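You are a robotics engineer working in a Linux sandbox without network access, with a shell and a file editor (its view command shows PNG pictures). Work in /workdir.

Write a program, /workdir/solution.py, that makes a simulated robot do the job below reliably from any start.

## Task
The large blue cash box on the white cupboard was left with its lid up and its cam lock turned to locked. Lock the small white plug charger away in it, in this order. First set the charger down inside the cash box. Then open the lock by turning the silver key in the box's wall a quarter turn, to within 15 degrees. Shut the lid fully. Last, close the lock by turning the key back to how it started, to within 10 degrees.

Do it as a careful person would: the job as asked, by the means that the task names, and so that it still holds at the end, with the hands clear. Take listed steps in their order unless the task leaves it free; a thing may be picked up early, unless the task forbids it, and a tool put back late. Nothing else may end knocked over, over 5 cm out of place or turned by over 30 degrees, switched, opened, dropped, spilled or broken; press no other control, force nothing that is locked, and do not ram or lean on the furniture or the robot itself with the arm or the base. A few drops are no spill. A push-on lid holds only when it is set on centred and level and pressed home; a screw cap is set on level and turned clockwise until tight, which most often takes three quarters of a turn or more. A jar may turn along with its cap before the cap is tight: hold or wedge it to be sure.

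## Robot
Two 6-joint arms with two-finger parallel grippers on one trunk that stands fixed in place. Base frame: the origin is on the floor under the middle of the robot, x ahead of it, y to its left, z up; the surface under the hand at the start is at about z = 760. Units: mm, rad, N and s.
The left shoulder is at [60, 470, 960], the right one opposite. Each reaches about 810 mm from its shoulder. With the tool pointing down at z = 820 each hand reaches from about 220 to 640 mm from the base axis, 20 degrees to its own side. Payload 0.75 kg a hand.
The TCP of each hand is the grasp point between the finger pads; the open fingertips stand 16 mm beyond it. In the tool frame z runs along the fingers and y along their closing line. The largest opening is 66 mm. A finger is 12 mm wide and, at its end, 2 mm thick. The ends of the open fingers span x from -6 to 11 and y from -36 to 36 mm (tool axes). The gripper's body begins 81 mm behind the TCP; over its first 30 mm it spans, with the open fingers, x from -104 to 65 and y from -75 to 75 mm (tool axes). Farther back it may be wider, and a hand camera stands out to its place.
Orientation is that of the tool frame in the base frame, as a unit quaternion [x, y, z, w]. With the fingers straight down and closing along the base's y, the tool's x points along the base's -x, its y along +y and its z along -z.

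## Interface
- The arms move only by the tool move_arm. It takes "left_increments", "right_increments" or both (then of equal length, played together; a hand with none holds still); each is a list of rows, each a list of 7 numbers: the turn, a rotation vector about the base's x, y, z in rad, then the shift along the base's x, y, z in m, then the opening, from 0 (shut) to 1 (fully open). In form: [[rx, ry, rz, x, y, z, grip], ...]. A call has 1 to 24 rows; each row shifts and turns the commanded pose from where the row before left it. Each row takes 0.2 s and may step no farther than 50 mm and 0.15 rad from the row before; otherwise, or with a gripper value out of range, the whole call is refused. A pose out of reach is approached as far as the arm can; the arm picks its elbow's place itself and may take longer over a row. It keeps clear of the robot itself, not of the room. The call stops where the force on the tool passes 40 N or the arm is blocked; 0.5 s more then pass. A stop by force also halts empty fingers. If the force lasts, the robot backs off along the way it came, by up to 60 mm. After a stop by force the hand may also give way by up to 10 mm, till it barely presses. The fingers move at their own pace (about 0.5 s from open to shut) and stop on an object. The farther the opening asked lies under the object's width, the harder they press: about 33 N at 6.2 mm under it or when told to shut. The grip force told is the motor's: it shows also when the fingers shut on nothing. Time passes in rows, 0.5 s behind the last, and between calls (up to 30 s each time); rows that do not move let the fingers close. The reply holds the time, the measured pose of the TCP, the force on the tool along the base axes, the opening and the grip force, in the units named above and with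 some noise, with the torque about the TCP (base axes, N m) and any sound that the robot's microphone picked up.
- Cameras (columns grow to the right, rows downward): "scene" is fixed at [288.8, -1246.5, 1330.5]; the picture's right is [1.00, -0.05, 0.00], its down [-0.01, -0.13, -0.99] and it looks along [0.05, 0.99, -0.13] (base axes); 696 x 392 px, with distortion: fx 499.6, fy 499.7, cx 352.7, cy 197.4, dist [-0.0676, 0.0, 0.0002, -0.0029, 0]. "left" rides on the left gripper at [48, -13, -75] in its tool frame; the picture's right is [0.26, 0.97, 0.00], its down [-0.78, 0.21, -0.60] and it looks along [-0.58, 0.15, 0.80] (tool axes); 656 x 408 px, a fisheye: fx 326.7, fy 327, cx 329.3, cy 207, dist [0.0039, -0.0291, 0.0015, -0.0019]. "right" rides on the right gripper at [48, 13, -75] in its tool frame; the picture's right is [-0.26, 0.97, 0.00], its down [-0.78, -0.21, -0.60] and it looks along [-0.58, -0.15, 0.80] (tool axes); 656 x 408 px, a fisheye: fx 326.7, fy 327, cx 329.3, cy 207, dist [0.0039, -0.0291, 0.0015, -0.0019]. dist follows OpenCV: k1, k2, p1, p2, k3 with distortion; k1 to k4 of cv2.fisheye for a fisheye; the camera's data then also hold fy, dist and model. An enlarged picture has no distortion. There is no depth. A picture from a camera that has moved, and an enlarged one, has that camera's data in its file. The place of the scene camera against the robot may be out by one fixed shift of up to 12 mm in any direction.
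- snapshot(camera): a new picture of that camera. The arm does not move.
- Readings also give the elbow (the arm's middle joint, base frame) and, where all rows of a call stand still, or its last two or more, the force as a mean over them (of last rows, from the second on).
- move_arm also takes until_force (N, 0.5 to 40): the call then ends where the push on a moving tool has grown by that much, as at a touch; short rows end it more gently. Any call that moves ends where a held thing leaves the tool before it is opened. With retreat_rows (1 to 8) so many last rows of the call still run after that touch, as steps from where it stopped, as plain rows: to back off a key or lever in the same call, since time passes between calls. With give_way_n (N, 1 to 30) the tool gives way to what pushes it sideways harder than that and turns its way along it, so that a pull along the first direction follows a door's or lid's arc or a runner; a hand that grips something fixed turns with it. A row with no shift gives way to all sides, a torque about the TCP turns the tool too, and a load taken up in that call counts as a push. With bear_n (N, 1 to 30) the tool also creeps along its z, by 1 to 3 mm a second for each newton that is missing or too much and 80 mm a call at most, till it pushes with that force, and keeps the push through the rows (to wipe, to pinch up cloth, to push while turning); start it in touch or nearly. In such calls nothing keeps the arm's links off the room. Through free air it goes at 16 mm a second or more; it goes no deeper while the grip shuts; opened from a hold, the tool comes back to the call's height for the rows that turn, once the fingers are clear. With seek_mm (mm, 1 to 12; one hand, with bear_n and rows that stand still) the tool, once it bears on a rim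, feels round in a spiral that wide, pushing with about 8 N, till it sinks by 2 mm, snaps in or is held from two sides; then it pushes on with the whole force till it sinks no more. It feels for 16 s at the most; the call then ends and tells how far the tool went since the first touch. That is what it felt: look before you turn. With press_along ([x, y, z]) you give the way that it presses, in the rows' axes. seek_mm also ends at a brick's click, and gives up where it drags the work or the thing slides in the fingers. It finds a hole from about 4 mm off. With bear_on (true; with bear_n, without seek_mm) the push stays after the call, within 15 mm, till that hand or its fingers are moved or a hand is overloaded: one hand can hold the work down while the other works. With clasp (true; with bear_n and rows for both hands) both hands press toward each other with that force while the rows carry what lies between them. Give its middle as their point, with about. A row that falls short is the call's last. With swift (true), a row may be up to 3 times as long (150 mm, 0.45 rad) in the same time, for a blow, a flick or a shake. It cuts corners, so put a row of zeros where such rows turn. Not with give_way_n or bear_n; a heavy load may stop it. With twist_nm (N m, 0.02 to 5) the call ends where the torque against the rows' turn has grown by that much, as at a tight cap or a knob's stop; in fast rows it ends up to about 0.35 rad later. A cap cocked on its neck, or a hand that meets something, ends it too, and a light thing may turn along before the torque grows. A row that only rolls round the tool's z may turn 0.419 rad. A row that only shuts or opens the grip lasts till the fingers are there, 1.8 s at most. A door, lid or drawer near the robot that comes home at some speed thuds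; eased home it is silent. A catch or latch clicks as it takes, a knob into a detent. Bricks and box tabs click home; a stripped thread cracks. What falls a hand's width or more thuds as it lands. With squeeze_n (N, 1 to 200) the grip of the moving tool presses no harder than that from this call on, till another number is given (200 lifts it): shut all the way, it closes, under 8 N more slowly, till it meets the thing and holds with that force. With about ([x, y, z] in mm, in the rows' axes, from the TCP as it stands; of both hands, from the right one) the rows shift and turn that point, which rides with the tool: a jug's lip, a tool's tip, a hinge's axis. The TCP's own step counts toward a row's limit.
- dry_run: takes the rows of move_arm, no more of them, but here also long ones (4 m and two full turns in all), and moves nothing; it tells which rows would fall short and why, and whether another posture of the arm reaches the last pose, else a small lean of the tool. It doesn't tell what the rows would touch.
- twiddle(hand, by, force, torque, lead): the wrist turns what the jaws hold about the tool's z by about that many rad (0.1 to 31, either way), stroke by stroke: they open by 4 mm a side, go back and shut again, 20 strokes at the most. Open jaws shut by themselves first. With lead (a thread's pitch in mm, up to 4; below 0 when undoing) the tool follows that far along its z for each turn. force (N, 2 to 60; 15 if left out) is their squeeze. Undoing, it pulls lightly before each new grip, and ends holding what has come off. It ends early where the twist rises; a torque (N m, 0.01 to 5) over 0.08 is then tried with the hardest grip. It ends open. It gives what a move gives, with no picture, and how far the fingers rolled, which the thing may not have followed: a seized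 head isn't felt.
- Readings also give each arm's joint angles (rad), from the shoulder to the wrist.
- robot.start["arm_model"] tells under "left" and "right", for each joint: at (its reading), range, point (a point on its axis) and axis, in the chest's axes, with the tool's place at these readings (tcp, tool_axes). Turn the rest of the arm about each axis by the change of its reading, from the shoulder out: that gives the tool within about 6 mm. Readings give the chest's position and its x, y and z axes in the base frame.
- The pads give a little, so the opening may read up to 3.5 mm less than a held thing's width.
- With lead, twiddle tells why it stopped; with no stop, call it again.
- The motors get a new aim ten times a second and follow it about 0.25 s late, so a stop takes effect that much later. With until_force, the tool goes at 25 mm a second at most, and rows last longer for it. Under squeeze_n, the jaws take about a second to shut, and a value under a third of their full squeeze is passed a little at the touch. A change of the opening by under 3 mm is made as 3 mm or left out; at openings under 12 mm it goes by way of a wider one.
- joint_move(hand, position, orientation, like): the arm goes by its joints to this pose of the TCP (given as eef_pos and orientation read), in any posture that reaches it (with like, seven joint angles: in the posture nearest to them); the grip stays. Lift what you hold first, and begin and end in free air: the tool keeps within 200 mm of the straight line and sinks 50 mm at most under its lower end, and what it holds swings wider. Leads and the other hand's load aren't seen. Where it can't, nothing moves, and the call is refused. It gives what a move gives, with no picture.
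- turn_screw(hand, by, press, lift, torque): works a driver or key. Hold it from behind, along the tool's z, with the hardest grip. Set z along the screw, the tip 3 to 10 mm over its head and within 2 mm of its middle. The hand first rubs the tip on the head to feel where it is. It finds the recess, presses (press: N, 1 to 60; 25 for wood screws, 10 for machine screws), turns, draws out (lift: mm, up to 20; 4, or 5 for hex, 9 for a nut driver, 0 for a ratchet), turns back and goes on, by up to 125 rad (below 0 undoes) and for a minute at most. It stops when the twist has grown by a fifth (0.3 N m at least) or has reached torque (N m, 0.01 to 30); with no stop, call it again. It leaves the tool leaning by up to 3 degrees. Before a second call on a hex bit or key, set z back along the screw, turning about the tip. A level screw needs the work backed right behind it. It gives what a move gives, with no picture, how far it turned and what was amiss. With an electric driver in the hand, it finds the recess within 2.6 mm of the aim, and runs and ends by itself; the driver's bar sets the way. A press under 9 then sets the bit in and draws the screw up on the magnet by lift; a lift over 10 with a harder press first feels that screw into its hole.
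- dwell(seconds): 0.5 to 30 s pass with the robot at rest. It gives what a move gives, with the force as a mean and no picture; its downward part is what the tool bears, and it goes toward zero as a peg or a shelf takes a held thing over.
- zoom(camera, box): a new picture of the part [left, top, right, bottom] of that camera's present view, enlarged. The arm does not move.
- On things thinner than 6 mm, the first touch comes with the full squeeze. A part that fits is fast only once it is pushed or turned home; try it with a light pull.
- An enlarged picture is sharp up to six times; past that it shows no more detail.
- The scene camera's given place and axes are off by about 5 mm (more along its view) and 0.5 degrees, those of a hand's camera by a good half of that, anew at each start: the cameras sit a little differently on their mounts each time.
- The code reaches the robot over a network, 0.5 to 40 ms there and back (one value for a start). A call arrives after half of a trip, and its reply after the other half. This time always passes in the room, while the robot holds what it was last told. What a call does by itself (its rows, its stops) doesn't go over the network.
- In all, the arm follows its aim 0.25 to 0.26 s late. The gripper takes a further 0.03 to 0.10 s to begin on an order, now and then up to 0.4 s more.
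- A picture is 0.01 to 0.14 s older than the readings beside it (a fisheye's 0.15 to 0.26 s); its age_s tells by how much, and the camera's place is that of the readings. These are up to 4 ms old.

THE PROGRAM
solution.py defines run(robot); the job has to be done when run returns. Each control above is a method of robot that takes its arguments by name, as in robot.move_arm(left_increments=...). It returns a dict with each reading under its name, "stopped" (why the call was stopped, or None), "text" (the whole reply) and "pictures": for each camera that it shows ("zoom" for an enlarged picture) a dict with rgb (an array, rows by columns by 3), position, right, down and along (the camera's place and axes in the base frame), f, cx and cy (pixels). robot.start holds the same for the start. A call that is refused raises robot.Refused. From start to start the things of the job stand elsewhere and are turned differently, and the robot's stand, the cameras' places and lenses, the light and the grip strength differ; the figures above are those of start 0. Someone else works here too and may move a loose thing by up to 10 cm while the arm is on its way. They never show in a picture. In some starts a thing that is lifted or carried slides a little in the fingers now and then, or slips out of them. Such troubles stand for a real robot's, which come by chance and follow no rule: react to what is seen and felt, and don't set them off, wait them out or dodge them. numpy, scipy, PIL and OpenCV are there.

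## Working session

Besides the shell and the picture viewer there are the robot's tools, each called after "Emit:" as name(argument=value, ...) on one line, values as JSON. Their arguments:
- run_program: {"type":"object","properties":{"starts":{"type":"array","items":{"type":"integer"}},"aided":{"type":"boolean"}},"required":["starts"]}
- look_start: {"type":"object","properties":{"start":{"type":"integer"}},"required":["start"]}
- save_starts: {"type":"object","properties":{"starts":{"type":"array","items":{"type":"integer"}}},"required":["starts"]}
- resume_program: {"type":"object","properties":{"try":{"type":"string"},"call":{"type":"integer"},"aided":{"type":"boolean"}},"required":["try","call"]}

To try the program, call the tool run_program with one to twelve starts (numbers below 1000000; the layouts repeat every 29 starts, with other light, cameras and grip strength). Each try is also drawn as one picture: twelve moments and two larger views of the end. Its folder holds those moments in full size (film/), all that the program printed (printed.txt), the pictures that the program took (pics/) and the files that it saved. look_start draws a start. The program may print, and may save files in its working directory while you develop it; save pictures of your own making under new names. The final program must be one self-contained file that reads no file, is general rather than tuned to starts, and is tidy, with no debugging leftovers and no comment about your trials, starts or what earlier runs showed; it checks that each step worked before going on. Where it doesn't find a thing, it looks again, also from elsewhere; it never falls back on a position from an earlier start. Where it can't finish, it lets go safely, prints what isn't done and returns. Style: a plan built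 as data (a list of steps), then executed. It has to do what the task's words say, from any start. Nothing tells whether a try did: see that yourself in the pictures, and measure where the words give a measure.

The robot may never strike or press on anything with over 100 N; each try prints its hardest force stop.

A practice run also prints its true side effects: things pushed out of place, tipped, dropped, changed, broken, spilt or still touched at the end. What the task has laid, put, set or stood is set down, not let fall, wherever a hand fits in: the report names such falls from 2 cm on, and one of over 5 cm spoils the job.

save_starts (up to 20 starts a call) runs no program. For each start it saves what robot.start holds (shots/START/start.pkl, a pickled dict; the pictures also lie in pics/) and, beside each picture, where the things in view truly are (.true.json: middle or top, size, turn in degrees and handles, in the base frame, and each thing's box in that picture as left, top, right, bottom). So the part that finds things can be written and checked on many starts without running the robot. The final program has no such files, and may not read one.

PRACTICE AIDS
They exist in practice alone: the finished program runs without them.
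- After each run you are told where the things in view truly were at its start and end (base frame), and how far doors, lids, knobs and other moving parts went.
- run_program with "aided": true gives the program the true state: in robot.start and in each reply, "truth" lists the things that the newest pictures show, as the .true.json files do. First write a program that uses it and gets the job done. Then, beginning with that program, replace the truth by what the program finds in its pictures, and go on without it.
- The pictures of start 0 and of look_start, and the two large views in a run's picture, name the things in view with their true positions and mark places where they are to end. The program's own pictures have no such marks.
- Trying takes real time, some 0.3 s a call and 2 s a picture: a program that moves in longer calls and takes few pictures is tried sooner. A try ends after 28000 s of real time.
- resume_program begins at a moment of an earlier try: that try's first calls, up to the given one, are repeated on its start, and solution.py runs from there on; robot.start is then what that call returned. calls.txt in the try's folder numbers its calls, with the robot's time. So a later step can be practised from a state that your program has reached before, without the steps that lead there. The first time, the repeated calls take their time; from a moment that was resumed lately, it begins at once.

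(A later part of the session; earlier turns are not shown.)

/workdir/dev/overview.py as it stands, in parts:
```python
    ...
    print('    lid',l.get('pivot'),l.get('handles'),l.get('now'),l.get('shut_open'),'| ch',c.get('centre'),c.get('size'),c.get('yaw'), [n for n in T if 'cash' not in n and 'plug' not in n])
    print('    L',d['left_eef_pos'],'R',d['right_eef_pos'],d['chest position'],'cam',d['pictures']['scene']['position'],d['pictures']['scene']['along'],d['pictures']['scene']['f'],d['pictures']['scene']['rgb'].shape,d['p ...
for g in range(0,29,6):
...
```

View /workdir/dev/ov0.png

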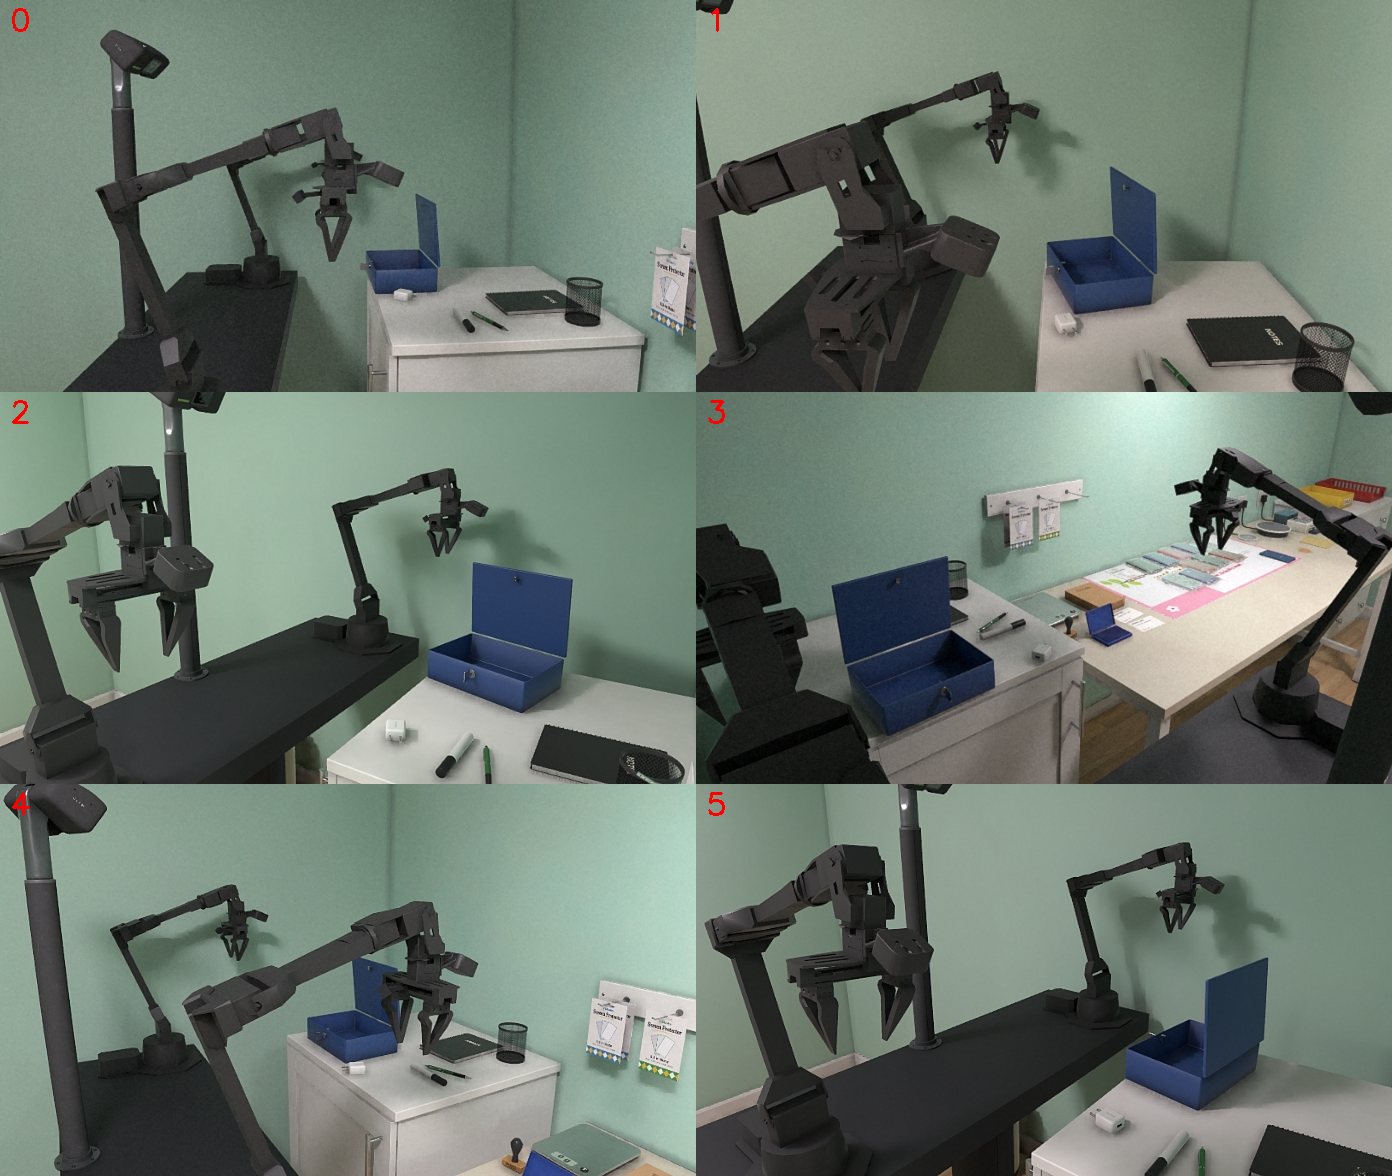

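View /workdir/dev/ov1.png

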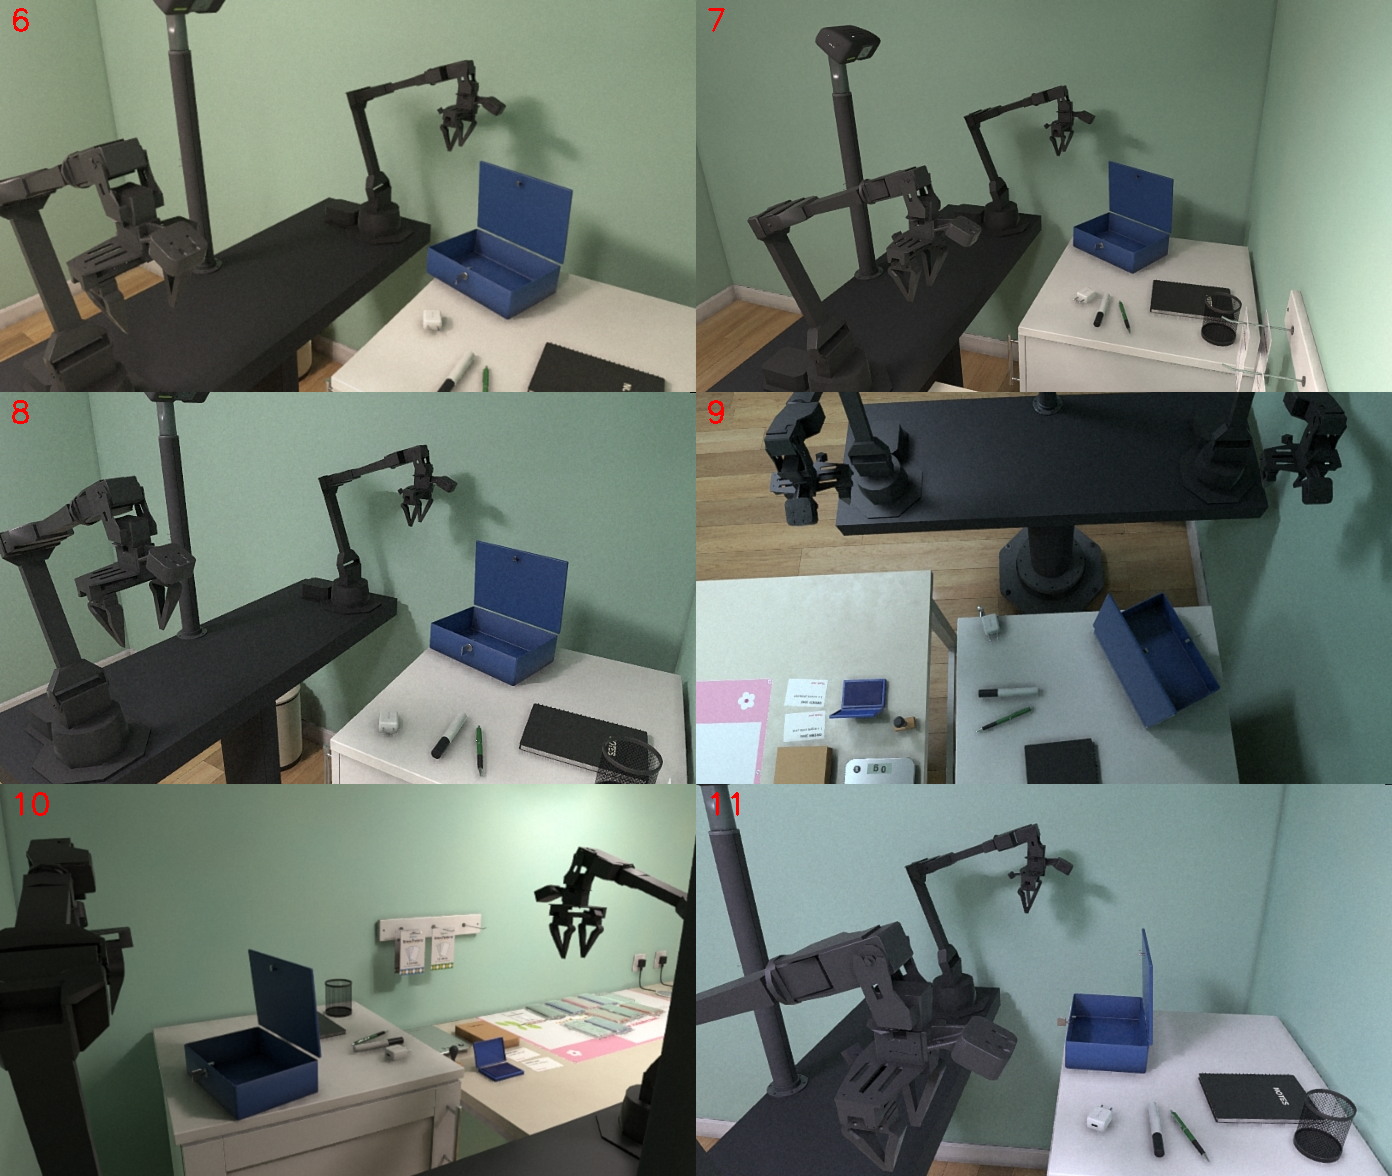

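```bash
cd /workdir; cat shots/3/pics/000_scene.true.json; echo; cat shots/3/pics/000_left.true.json; echo; cat shots/4/pics/000_scene.true.json
```

```text
{"time_s": 0.0, "things": [{"name": "plug charger", "centre": [508.0, -140.0, 907.0], "size": [62.0, 36.0, 24.0], "yaw": -64.0, "tilt": 0, "foot_top_z": [895.0, 919.0], "box": [336, 251, 357, 270]}, {"name": "cash box", "top": [562.0, 149.0, 898.0], "size": [236.0, 150.0], "yaw": -89.0}, {"name": "cash box key", "centre": [455.0, 147.0, 948.0], "handles": [[443.0, 146.0, 945.0]], "moves": "turns", "axis": [1.0, 0.02, 0.0], "pivot": [464.0, 147.0, 945.0], "now": 0.0, "shut_open": [0.0, 90.0], "box": [242, 288, 256, 310]}, {"name": "cash box lid", "centre": [639.0, 151.0, 1060.0], "handles": [[632.0, 91.0, 1150.0]], "moves": "turns", "axis": [-0.02, 1.0, 0.0], "pivot": [645.0, 151.0, 967.0], "now": 85.0, "shut_open": [0.0, 105.0], "box": [135, 164, 255, 273]}]}
{"time_s": 0.0, "things": [{"name": "plug charger", "centre": [508.0, -140.0, 907.0], "size": [62.0, 36.0, 24.0], "yaw": -64.0, "tilt": 0, "foot_top_z": [895.0, 919.0], "box": [-20, 116, -7, 139]}, {"name": "cash box", "top": [562.0, 149.0, 898.0], "size": [236.0, 150.0], "yaw": -89.0}, {"name": "cash box key", "centre": [455.0, 147.0, 948.0], "handles": [[443.0, 146.0, 945.0]], "moves": "turns", "axis": [1.0, 0.02, 0.0], "pivot": [464.0, 147.0, 945.0], "now": 0.0, "shut_open": [0.0, 90.0], "box": [38, 120, 53, 143]}, {"name": "cash box lid", "centre": [639.0, 151.0, 1060.0], "handles": [[632.0, 91.0, 1150.0]], "moves": "turns", "axis": [-0.02, 1.0, 0.0], "pivot": [645.0, 151.0, 967.0], "now": 85.0, "shut_open": [0.0, 105.0], "box": [15, 235, 77, 316]}]}
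{"time_s": 0.0, "things": [{"name": "plug charger", "centre": [460.0, -6.0, 907.0], "size": [62.0, 36.0, 24.0], "yaw": 158.0, "tilt": 0, "foot_top_z": [895.0, 919.0], "box": [342, 278, 365, 291]}, {"name": "cash box key", "centre": [461.0, 180.0, 948.0], "handles": [[449.0, 180.0, 945.0]], "moves": "turns", "axis": [1.0, 0.0, 0.0], "pivot": [470.0, 180.0, 945.0], "now": 0.0, "shut_open": [0.0, 90.0], "box": [316, 245, 330, 256]}, {"name": "cash box lid", "centre": [645.0, 180.0, 1060.0], "handles": [[637.0, 120.0, 1150.0]], "moves": "turns", "axis": [0.0, 1.0, 0.0], "pivot": [651.0, 180.0, 967.0], "now": 85.0, "shut_open": [0.0, 105.0], "box": [352, 173, 400, 241]}]}
```

View /workdir/dev/ov2.png

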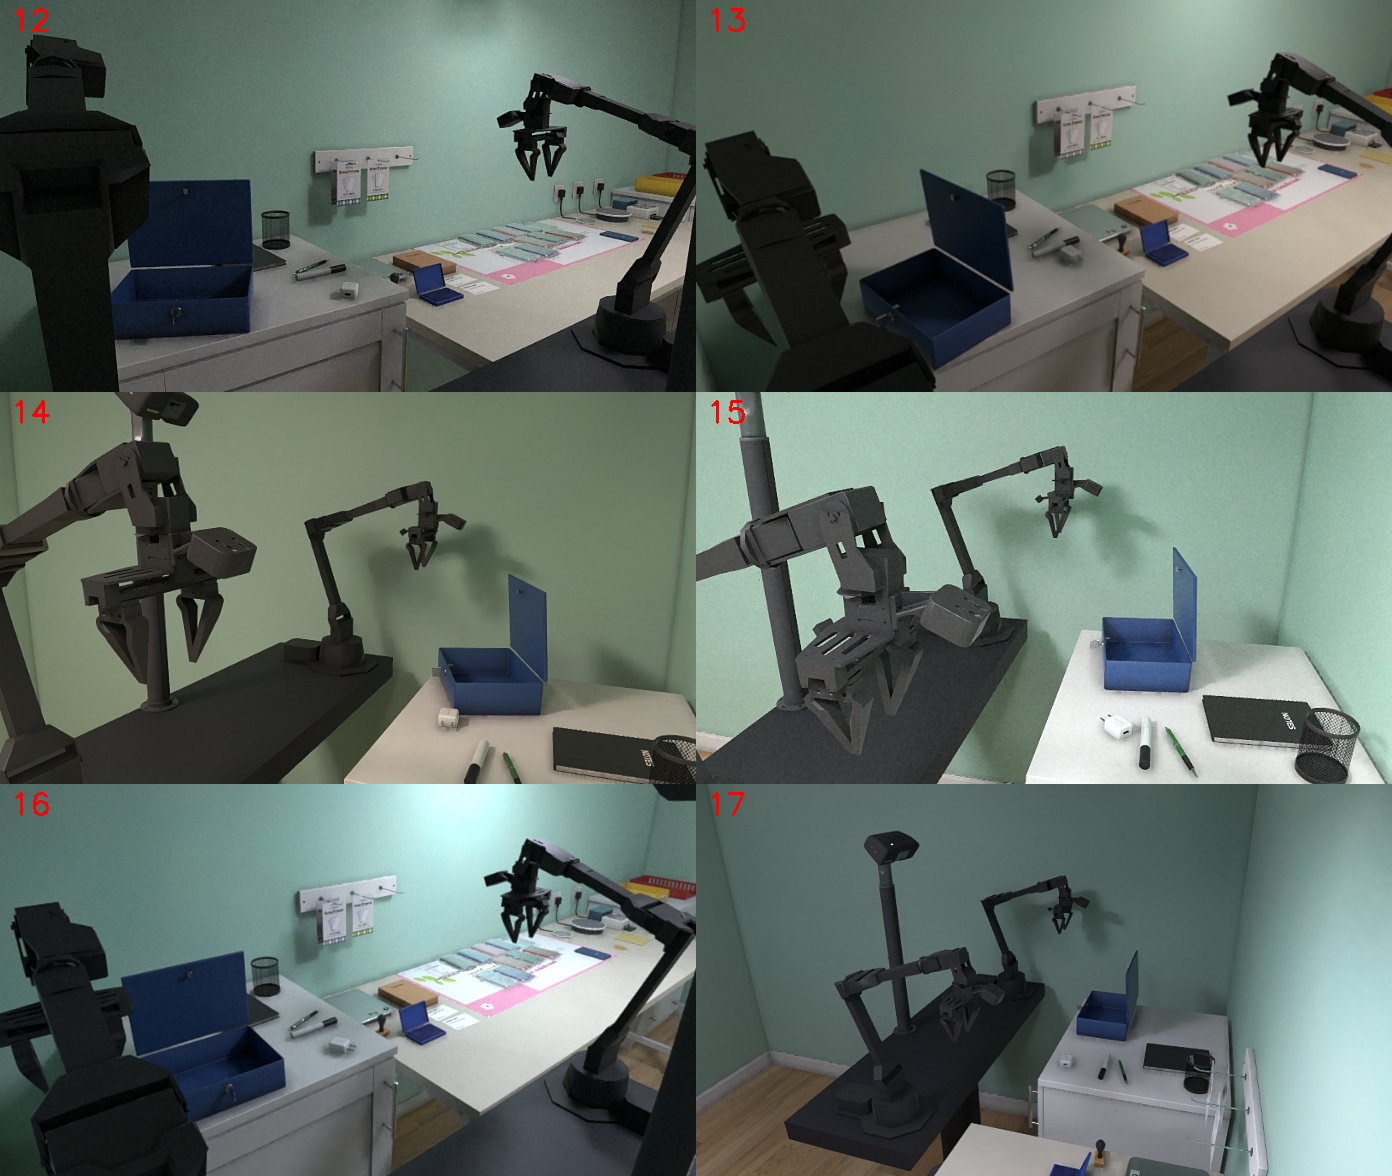

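View /workdir/dev/ov3.png

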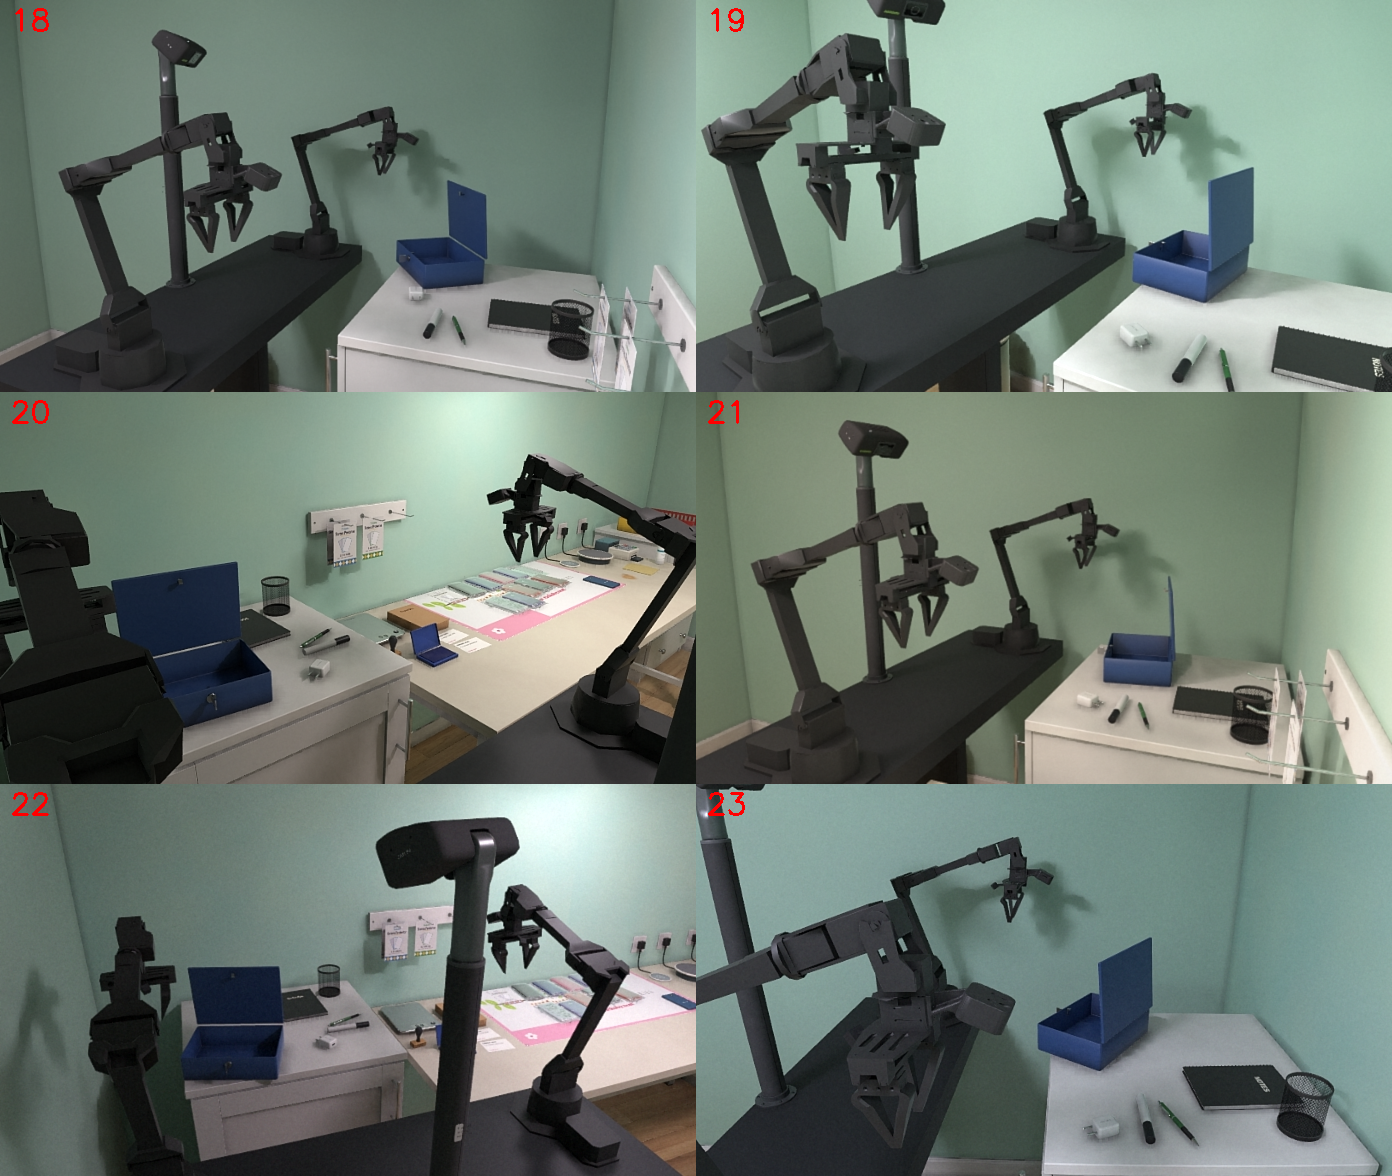

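View /workdir/dev/ov4.png

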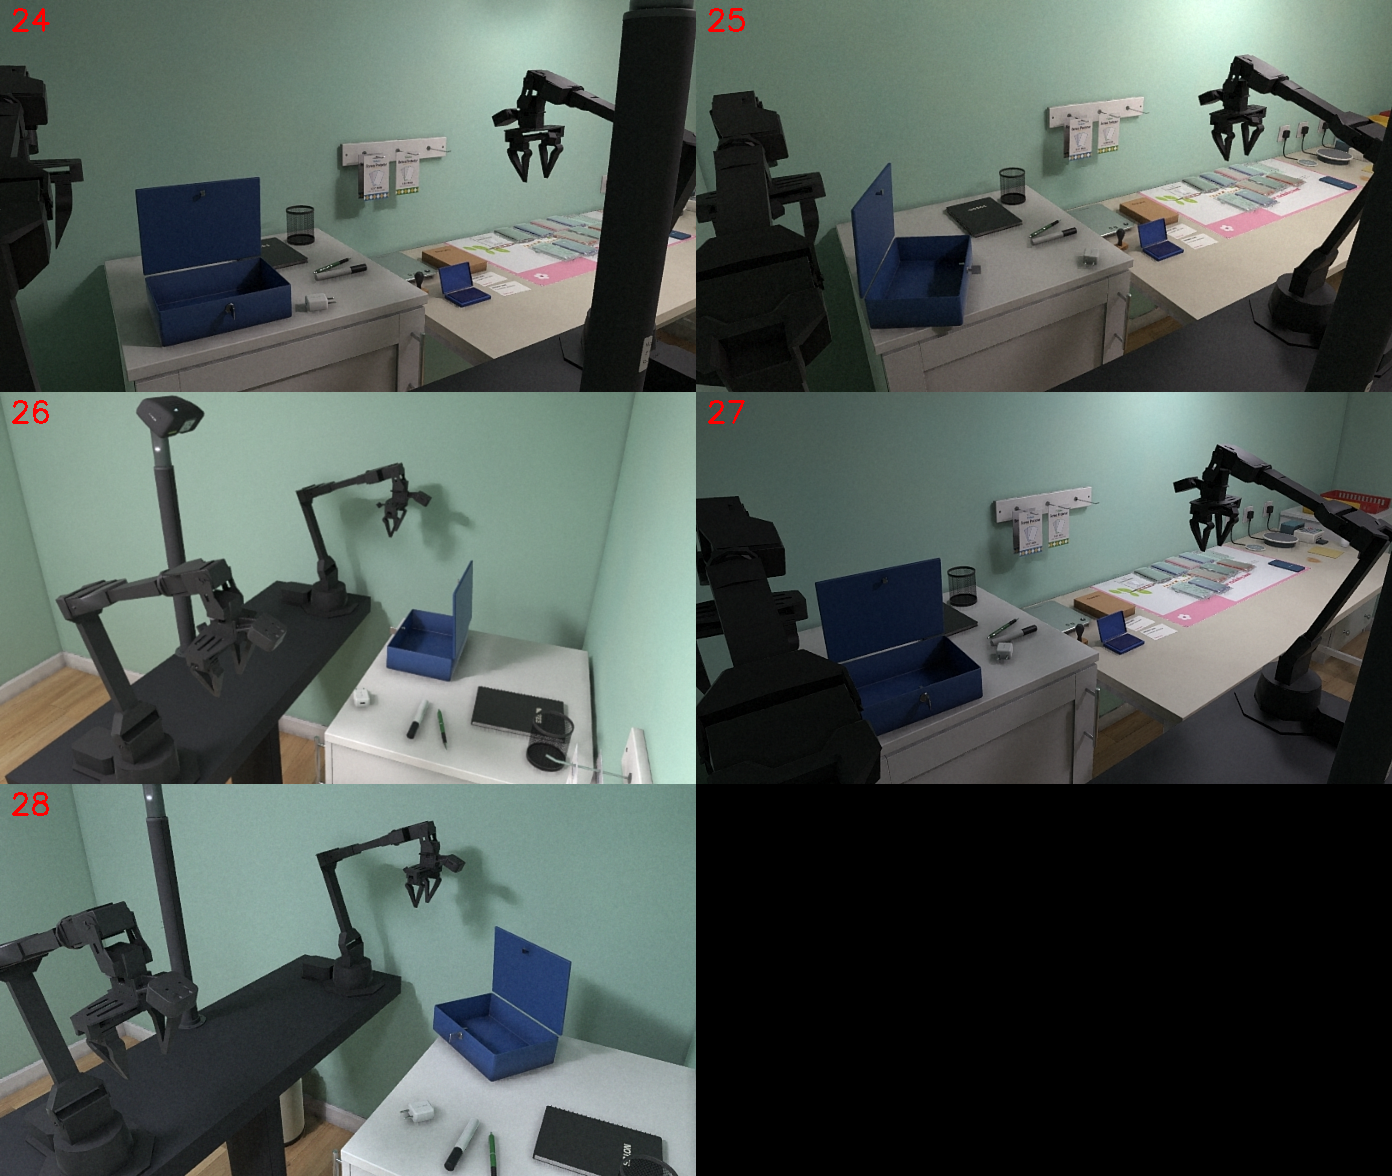

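```bash
cd /workdir; cat > dev/lib0.py <<'E'
import numpy as np, cv2, pickle, time
from scipy.spatial.transform import Rotation as Rot
def unit(v):
    v=np.asarray(v,float); return v/np.linalg.norm(v)
def rv(v): return Rot.from_rotvec(v).as_matrix()
def frame(z,y):
    z=unit(z); y=unit(y-z*np.dot(y,z)); return np.column_stack([np.cross(y,z),y,z])
class A:
    def __init__(s,robot,hand):
        s.r=robot; s.h=hand; s.last=robot.start; s.p,s.R=s.pose(); s.g=s.last[hand+'_finger_gap']/66
        s.g=min(1,max(0,s.g))
    def pose(s):
        return np.array(s.last[s.h+'_eef_pos']),Rot.from_quat(s.last[s.h+'_orientation']).as_matrix()
    def rep(s,tag=''):
        p,R=s.pose(); l=s.last
        print(tag,'t',l['clock'],'p',p,'err',np.round(p-s.p,1),np.round(np.degrees(Rot.from_matrix(R@s.R.T).as_rotvec()),1),'F',l[s.h+'_ft_force'],l[s.h+'_ft_torque'],'gap',l[s.h+'_finger_gap'],l[s.h+'_finger_force'],'q',l[s.h+'_joint angles'],l['stopped'],list(l.get('pictures',{})))
    def go(s,p=None,R=None,g=None,step=30,rstep=0.12,hold=0,**kw):
        p=s.p if p is None else np.array(p,float); R=s.R if R is None else R; g=s.g if g is None else g
        d=p-s.p; w=Rot.from_matrix(R@s.R.T).as_rotvec()
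        n=int(max(1,np.ceil(np.linalg.norm(d)/step),np.ceil(np.linalg.norm(w)/rstep)))
        rows=[[*(w/n),*(d/n/1000),g]]*n+[[0]*6+[g]]*hold
        for i in range(0,len(rows),24):
            s.last=s.r.move_arm(**{s.h+'_increments':[list(map(float,r)) for r in rows[i:i+24]]},**kw)
            if s.last['stopped']: print('STOP',s.last['stopped']); break
        s.p,s.R,s.g=p,R,g
        return s.last
def truth(rep,name):
    for t in rep.get('truth',[]) or []:
        if t['name']==name: return t
E
cat dev/lib0.py - > solution.py <<'E'
def run(robot):
    print(robot.start.keys()); print(robot.start.get('truth'))
    L=A(robot,'left')
    down=np.array([0,0,-1.])
    L.go([330,300,1200]); L.rep('a'); print(L.last['text']); print(L.last.keys())
    r=robot.snapshot(camera='left'); print(r.keys(), r.get('truth'))
    L.go([350,225,1030],frame([1,0,-2.5],np.array([0,1.,0]))); L.rep('b')
    robot.snapshot(camera='left')
    L.go([375,225,975],frame([1,0,-1.5],np.array([0,1.,0]))); L.rep('c')
    robot.snapshot(camera='left')
    r=robot.zoom(camera='left',box=[200,80,460,300]); print({k:v for k,v in r['pictures']['zoom'].items() if k!='rgb'}, r['pictures']['zoom']['rgb'].shape)
    robot.snapshot(camera='scene')
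    robot.zoom(camera='scene',box=[300,170,460,310])
    L.go([375,225,1080]); L.go([400,150,1080],frame([0,-.2,-1],np.array([0,1.,0]))); L.rep('d')
    robot.snapshot(camera='left')
    L.go([430,80,1020],frame([.2,-.3,-1],np.array([.6,.8,0]))); L.rep('e')
    robot.snapshot(camera='left')
E
```

```text
(no output)
```

Emit:
run_program(starts=[0], aided=true)

```text
start 0: the program ran to its end; ended at 10 s after 14 calls; force stops 0; side effects: none; picture: runs/003_start0/film.png
truly, at the start (base frame, mm): plug charger middle [504.0, 48.0, 907.0], turned -38.0 degrees; cash box key middle [411.0, 225.0, 948.0], turned to 0.0 degrees (shut 0.0, open 90.0); cash box lid middle [595.0, 231.0, 1060.0], turned to 85.0 degrees (shut 0.0, open 105.0); cash box middle [509.0, 228.0, 930.0], turned -88.0 degrees
truly, at the end (base frame, mm): plug charger middle [504.0, 48.0, 907.0], turned -38.0 degrees; cash box top [518.0, 228.0, 898.0], turned -88.0 degrees; cash box key middle [411.0, 225.0, 948.0], turned to 0.0 degrees (shut 0.0, open 90.0); cash box lid middle [595.0, 231.0, 1060.0], turned to 85.0 degrees (shut 0.0, open 105.0); cash box middle [509.0, 228.0, 930.0], turned -88.0 degrees; marker pen middle [613.0, -122.0, 904.0], turned 180.0 degrees; marker cap middle [613.0, -175.0, 904.0], turned -180.0 degrees; pen middle [672.0, -140.0, 900.0], turned -70.0 degrees; order book middle [832.0, -15.0, 901.0], turned -87.0 degrees
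truly, parts that move: cash box key turns from 0 (shut) to 90 (open) degrees: 0 at the start, 0 to 0 on the way, 0 at the end; cash box lid turns from 0 (shut) to 105 (open) degrees: 85 at the start, 85 to 85 on the way, 85 at the end
0.337, 0.0, 1.583, 0.003, 1.901, 0.002]
right_elbow: [17.0, -470.0, 1262.9]
left joints allow a turn about the tool's z of: [3.491, -2.443]
chest position: [0.1, -0.1, 960.0]
chest axes: [[1.0, 0.0, 0.0], [0.0, 1.0, 0.0], [0.0, 0.0, 1.0]]
dict_keys(['stopped', 'text', 'clock', 'left_eef_pos', 'left_orientation', 'left_ft_force', 'left_ft_torque', 'left_finger_gap', 'left_finger_force', 'left_joint angles', 'left_elbow', 'right_eef_pos', 'right_orientation', 'right_ft_force', 'right_ft_torque', 'right_finger_gap', 'right_finger_force', 'right_joint angles', 'right_elbow', "left joints allow a turn about the tool's z of", 'chest position', 'chest axes', 'truth', 'pictures'])
dict_keys(['stopped', 'text', 'taken', 'truth', 'pictures']) [{'name': 'plug charger', 'centre': [504.0, 48.0, 907.0], 'size': [62.0, 36.0, 24.0], 'yaw': -38.0, 'tilt': 0, 'foot_top_z': [895.0, 919.0]}, {'name': 'cash box', 'top': [518.0, 228.0, 898.0], 'size': [236.0, 150.0], 'yaw': -88.0}, {'name': 'cash box key', 'centre': [411.0, 225.0, 948.0], 'handles': [[399.0, 225.0, 945.0]], 'moves': 'turns', 'axis': [1.0, 0.03, 0.0], 'pivot': [420.0, 225.0, 945.0], 'now': 0.0, 'shut_open': [0.0, 90.0]}, {'name': 'cash box lid', 'centre': [595.0, 231.0, 1060.0], 'handles': [[589.0, 170.0, 1150.0]], 'moves': 'turns', 'axis': [-0.03, 1.0, 0.0], 'pivot': [601.0, 231.0, 967.0], 'now': 85.0, 'shut_open': [0.0, 105.0]}, {'name': 'cash box', 'centre': [509.0, 228.0, 930.0], 'size': [250.0, 183.0, 70.0], 'yaw': -88.0, 'tilt': 0, 'foot_top_z': [895.0, 965.0]}]
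b t 3.7 p [ 348.4  225.9 1030.6] err [-1.6  0.9  0.6] [0.1 0.2 0.1] F [1.9, -1.8, 5.5] [0.11, 0.22, 0.05] gap 66.0 0.0 q [0.85, -0.099, 0.0, 1.831, -0.307, 1.175, 0.937] None []
c t 4.8 p [373.4 226.3 978.3] err [-1.6  1.3  3.3] [ 0.1 -0.1  0.5] F [1.7, 0.2, 6.9] [0.14, 0.18, 0.2] gap 66.0 0.2 q [0.881, -0.058, 0.0, 2.035, -0.607, 0.864, 1.222] None []
{'position': array([ 293. ,  213.2, 1013.4]), 'right': array([-0.2224,  0.9647, -0.1415]), 'down': array([0.3078, 0.2072, 0.9286]), 'along': array([ 0.9251,  0.163 , -0.343 ]), 'f': 736.4, 'cx': 325.9, 'cy': 373.9, 'age_s': 0.238} (656, 656, 3)
d t 7.9 p [ 397.7  151.4 1076.8] err [-2.3  1.4 -3.2] [ 0.9 -0.3  0. ] F [-13.5, 9.6, -7.9] [-0.05, -0.19, 0.07] gap 66.0 0.0 q [0.698, 0.29, 0.0, 1.14, 0.134, 1.592, 0.709] None []
e t 9.6 p [ 429.8   81.7 1020.4] err [-0.2  1.7  0.4] [-0.   0.1  0.7] F [2.5, -1.2, 5.6] [0.12, 0.29, 0.01] gap 66.0 0.1 q [0.787, 0.393, 0.0, 1.197, 0.066, 1.215, 0.124] None []
```

```bash
cd /workdir; ls runs/003_start0 runs/003_start0/*/; cat runs/003_start0/calls.txt; head -c 2500 runs/003_start0/printed.txt
```

```text
runs/003_start0:
calls.txt
film
film.png
pics
printed.txt
solution.py

runs/003_start0/film/:
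00_0s.png
01_0s.png
02_0s.png
03_5s.png
04_5s.png
05_5s.png
06_5s.png
07_5s.png
08_5s.png
09_10s.png
10_10s.png
11_10s.png

runs/003_start0/pics/:
000_left.json
000_left.png
000_right.json
000_right.png
000_scene.json
000_scene.png
002_left.json
002_left.png
004_left.json
004_left.png
006_left.json
006_left.png
007_zoom.json
007_zoom.png
008_scene.json
008_scene.png
009_zoom.json
009_zoom.png
012_left.json
012_left.png
014_left.json
014_left.png
1 1.8 s move_arm
2 1.8 s snapshot
3 3.7 s move_arm
4 3.7 s snapshot
5 4.8 s move_arm
6 4.8 s snapshot
7 4.8 s zoom
8 4.8 s snapshot
9 4.8 s zoom
10 6.2 s move_arm
11 7.9 s move_arm
12 7.9 s snapshot
13 9.6 s move_arm
14 9.6 s snapshot
dict_keys(['stopped', 'text', 'clock', 'left_eef_pos', 'left_orientation', 'left_ft_force', 'left_ft_torque', 'left_finger_gap', 'left_finger_force', 'left_joint angles', 'left_elbow', 'right_eef_pos', 'right_orientation', 'right_ft_force', 'right_ft_torque', 'right_finger_gap', 'right_finger_force', 'right_joint angles', 'right_elbow', 'chest position', 'chest axes', 'truth', 'pictures', 'arm_model'])
[{'name': 'plug charger', 'centre': [504.0, 48.0, 907.0], 'size': [62.0, 36.0, 24.0], 'yaw': -38.0, 'tilt': 0, 'foot_top_z': [895.0, 919.0]}, {'name': 'cash box key', 'centre': [411.0, 225.0, 948.0], 'handles': [[399.0, 225.0, 945.0]], 'moves': 'turns', 'axis': [1.0, 0.03, 0.0], 'pivot': [420.0, 225.0, 945.0], 'now': 0.0, 'shut_open': [0.0, 90.0]}, {'name': 'cash box lid', 'centre': [595.0, 231.0, 1060.0], 'handles': [[589.0, 170.0, 1150.0]], 'moves': 'turns', 'axis': [-0.03, 1.0, 0.0], 'pivot': [601.0, 231.0, 967.0], 'now': 85.0, 'shut_open': [0.0, 105.0]}, {'name': 'cash box', 'centre': [509.0, 228.0, 930.0], 'size': [250.0, 183.0, 70.0], 'yaw': -88.0, 'tilt': 0, 'foot_top_z': [895.0, 965.0]}]
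a t 1.8 p [ 328.3  301.5 1198. ] err [-1.7  1.5 -2. ] [ 0.2  0.1 -0. ] F [-8.8, 6.8, -13.1] [-0.21, -0.21, -0.06] gap 66.0 0.1 q [0.56, -0.026, 0.0, 1.126, 0.0, 2.051, 0.56] None []
clock: 1.8
left_eef_pos: [328.3, 301.5, 1198.0]
left_orientation: [0.0, 1.0, 0.002, -0.004]
left_ft_force: [-8.8, 6.8, -13.1]
left_ft_torque: [-0.21, -0.21, -0.06]
left_finger_gap: 66.0
left_finger_force: 0.1
left_joint angles: [0.56, -0.026, 0.0, 1.126, 0.0, 2.051, 0.56]
left_elbow: [104.1, 442.9, 1261.9]
right_eef_pos: [300.3, -470.0, 1158.6]
right_orientation: [0.002, 1.0, 0.002, -0.003]
right_ft_force: [-0.6, -0.3, -1.4]
right_ft_torque: [-0.02, -0.25, -0.01]
right_finger_gap: 66.0
right_finger_force: 0.0
right_joint angles: [-0.002, -0.337, 0.0, 1.583, 0.003, 1.901, 0.002]
right_elbow: [17.0, -470.0, 1262.9]
left joints allow a turn about the tool's z of: [3.491, -2.443]
chest position: [0.1, -0.1, 960.0]
chest axes: [[1.0, 0.0, 0.0], [0.0, 1.0, 0.0], [0.0, 0.0, 1.0]]
dict_keys(['stopped', 'text', 'clock', 'left_eef_pos', 'left_orientation', 'left_ft_force', 'left_ft_torque', 'left_finger_gap', 'left_finger_force', 'left_joint angles', 'left_elbow', 'right_eef_pos', 'right_orientation', 'right_ft_force', 'right_ft_torque', 'right_finger_gap', 'right_finger_force', 'right_joint angles', 'right_elbow', "left joints allow a turn about the tool's z of", 'chest position', 'chest axes', 't
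```

View /workdir/runs/003_start0/pics/004_left.png

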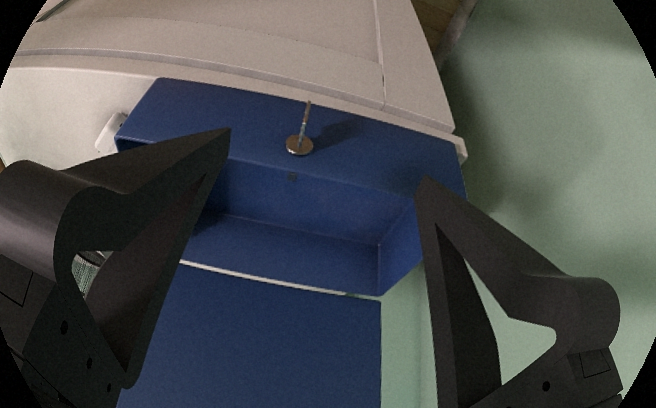

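View /workdir/runs/003_start0/pics/007_zoom.png

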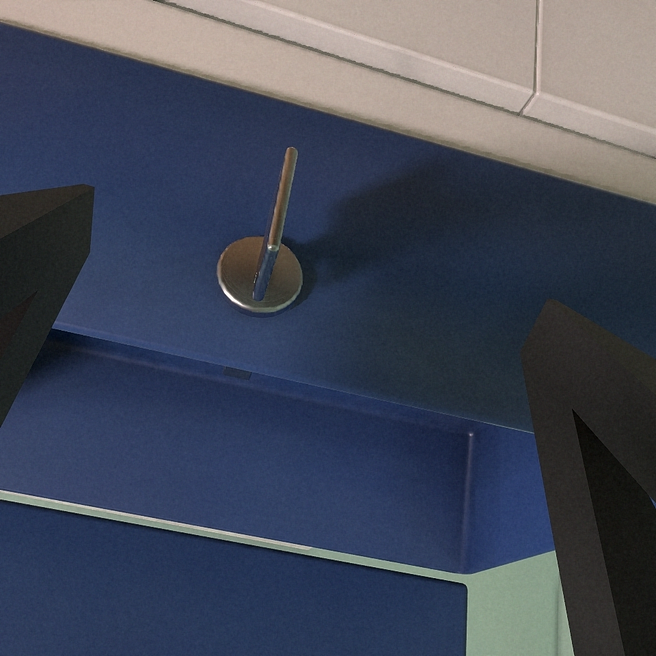

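View /workdir/runs/003_start0/pics/009_zoom.png

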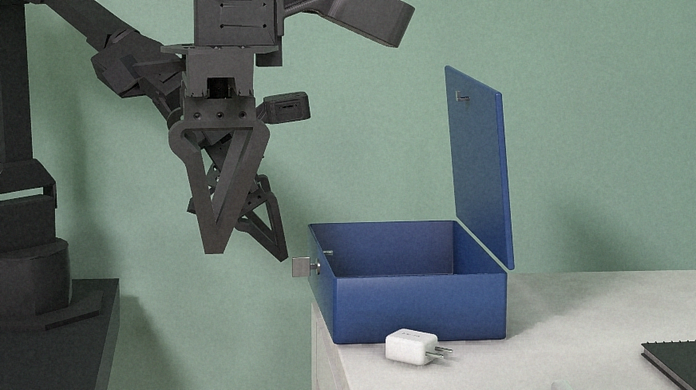

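View /workdir/runs/003_start0/pics/014_left.png

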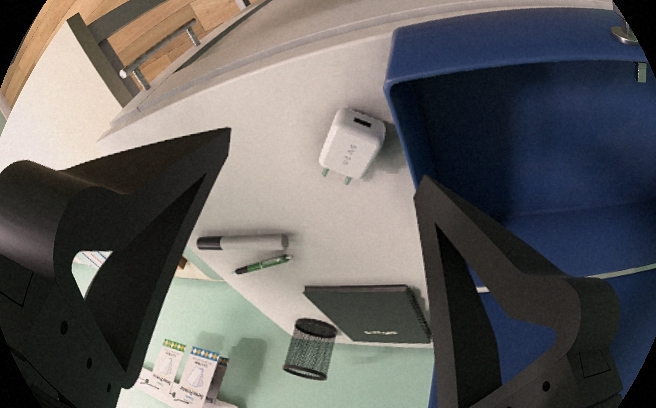

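```bash
cd /workdir; cat dev/lib0.py - > solution.py <<'E'
def st(robot):
    r=robot.snapshot(camera='scene')
    k,l,b=[truth(r,n) for n in ('cash box key','cash box lid','cash box')]
    print('   key',k and (k['now'],k['pivot'],k['centre']),'lid',l and l['now'])
def run(robot):
    L=A(robot,'left')
    k=truth(robot.start,'cash box key'); ax=unit(k['axis']); H=np.array(k['handles'][0]); side=np.cross([0,0,1],ax)
    L.go([330,300,1200])
    R0=frame(ax+np.array([0,0,-.25]),side)
    L.go(H-R0[:,2]*60+[0,0,60],R0); L.rep('b')
    L.go(H-R0[:,2]*40,R0,g=.5); L.rep('b')
    robot.snapshot(camera='left')
    L.go(H-R0[:,2]*8,R0,step=8); L.rep('c')
    robot.snapshot(camera='left'); robot.zoom(camera='scene',box=[310,220,410,300])
    L.go(g=0,hold=3); L.rep('shut'); st(robot)
    robot.snapshot(camera='left'); robot.zoom(camera='scene',box=[310,220,410,300])
    P0=L.p.copy()
    for a in [15,30,45,60,75,90,100,110,120,90,60,30,15,0,-10,-20,-30,0]:
        Q=rv(ax*np.radians(a))
        L.go(H+Q@(P0-H),Q@R0); L.rep(a); st(robot)
        if a in (90,120): robot.zoom(camera='scene',box=[310,220,410,300])
    L.go(g=.5,hold=3); L.rep('open'); st(robot)
E
```

```text
(no output)
```

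Emit:
run_program(starts=[0], aided=true)

```text
start 0: the program ran to its end; ended at 32 s after 52 calls; force stops 0; side effects: none; picture: runs/004_start0/film.png
truly, at the start (base frame, mm): plug charger middle [504.0, 48.0, 907.0], turned -38.0 degrees; cash box key middle [411.0, 225.0, 948.0], turned to 0.0 degrees (shut 0.0, open 90.0); cash box lid middle [595.0, 231.0, 1060.0], turned to 85.0 degrees (shut 0.0, open 105.0); cash box middle [509.0, 228.0, 930.0], turned -88.0 degrees
truly, at the end (base frame, mm): plug charger middle [504.0, 48.0, 907.0], turned -38.0 degrees; cash box key middle [410.0, 236.0, 948.0], turned to 4.5 degrees (shut 0.0, open 90.0); cash box lid middle [507.0, 236.0, 969.0], turned to -0.0 degrees (shut 0.0, open 105.0); cash box middle [508.0, 236.0, 930.0], turned -90.0 degrees; marker pen middle [613.0, -122.0, 904.0], turned 180.0 degrees
truly, parts that move: cash box key turns from 0 (shut) to 90 (open) degrees: 0 at the start, 0 to 90 on the way, 4.5 at the end; cash box lid turns from 0 (shut) to 105 (open) degrees: 85 at the start, -0 to 85 on the way, -0 at the end
0 t 20.0 p [390.3 225.8 945.2] err [-1.   3.   0.2] [ 1.1 -0.4 -0.5] F [-2.2, 5.4, 3.3] [-0.03, -0.48, 0.05] gap 1.8 32.7 q [1.136, 0.443, 0.0, 2.194, -1.723, 1.503, 1.056] None []
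   key (90.0, [420.0, 235.0, 945.0], [411.0, 232.0, 945.0]) lid -0.0
60 t 21.5 p [390.6 225.2 944.9] err [-0.7  2.1 -1.1] [ 2.2 -0.3  0.2] F [-1.6, -3.4, 2.0] [0.32, -0.04, 0.13] gap 2.1 33.5 q [1.131, 0.367, 0.0, 2.204, -1.672, 1.379, 1.475] None []
   key (63.0, [420.0, 234.0, 945.0], [411.0, 232.0, 946.0]) lid -0.0
30 t 23.0 p [389.9 224.5 944. ] err [-1.4  0.7 -2.7] [ 2.4 -0.2 -0.2] F [-0.4, -6.5, 0.7] [0.25, 0.09, 0.11] gap 2.3 33.0 q [1.112, 0.278, 0.0, 2.265, -1.705, 1.236, 1.958] None []
   key (32.6, [420.0, 234.0, 945.0], [411.0, 233.0, 947.0]) lid -0.0
15 t 24.1 p [389.8 223.7 943.8] err [-1.5 -0.6 -3.1] [ 2.1 -0.4 -0.5] F [1.7, -7.8, 0.2] [0.25, -0.21, -0.15] gap 2.3 33.5 q [1.096, 0.241, 0.0, 2.304, -1.758, 1.171, 2.232] None []
   key (17.2, [421.0, 234.0, 945.0], [412.0, 233.0, 948.0]) lid -0.0
0 t 25.4 p [389.3 223.3 943.5] err [-1.9 -1.5 -3.4] [ 2.4 -0.3 -0.7] F [2.1, -7.6, 1.1] [0.24, -0.26, -0.18] gap 2.1 32.9 q [1.079, 0.209, 0.0, 2.347, -1.833, 1.119, 2.519] None []
   key (2.6, [421.0, 234.0, 945.0], [412.0, 234.0, 948.0]) lid -0.0
-10 t 26.3 p [389.4 223.2 943.2] err [-1.8 -1.9 -3.7] [ 2.9 -0.5 -0.4] F [4.3, -8.9, 0.5] [0.37, -0.15, -0.1] gap 3.0 33.4 q [1.066, 0.201, 0.0, 2.372, -1.887, 1.1, 2.714] None []
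   key (-0.0, [421.0, 234.0, 945.0], [412.0, 234.0, 948.0]) lid -0.0
-20 t 27.2 p [389.3 223.7 942.5] err [-1.9 -1.7 -4.3] [ 3.3 -0.5 -0.4] F [0.2, -7.5, -0.2] [0.54, 0.04, 0.12] gap 4.6 33.2 q [1.052, 0.194, 0.0, 2.4, -1.951, 1.089, 2.922] None []
   key (-0.0, [421.0, 234.0, 945.0], [412.0, 233.0, 948.0]) lid -0.0
-30 t 28.2 p [389.1 223.7 942.1] err [-2.1 -2.  -4.6] [ 8.7 -0.  -0.4] F [1.7, -10.0, -0.8] [0.63, -0.25, 0.39] gap 5.8 32.9 q [1.047, 0.188, 0.0, 2.412, -1.981, 1.08, 3.018] None []
   key (-0.0, [421.0, 234.0, 945.0], [412.0, 233.0, 948.0]) lid -0.0
0 t 29.7 p [387.9 225.6 943.1] err [-3.3  0.8 -3.8] [ 5.3  0.8 -0.2] F [-2.7, 9.7, 0.2] [-0.21, 0.3, -0.61] gap 2.3 33.4 q [1.082, 0.204, 0.0, 2.342, -1.794, 1.117, 2.445] None []
   key (4.3, [419.0, 236.0, 945.0], [410.0, 236.0, 948.0]) lid -0.0
open t 31.7 p [387.8 225.6 942.7] err [-3.4  0.8 -4.2] [ 5.1  0.8 -0.3] F [0.6, -1.8, 0.8] [-0.06, 0.36, -0.1] gap 33.1 0.0 q [1.082, 0.206, 0.0, 2.342, -1.794, 1.117, 2.447] None []
   key (4.5, [419.0, 236.0, 945.0], [410.0, 236.0, 948.0]) lid -0.0
```

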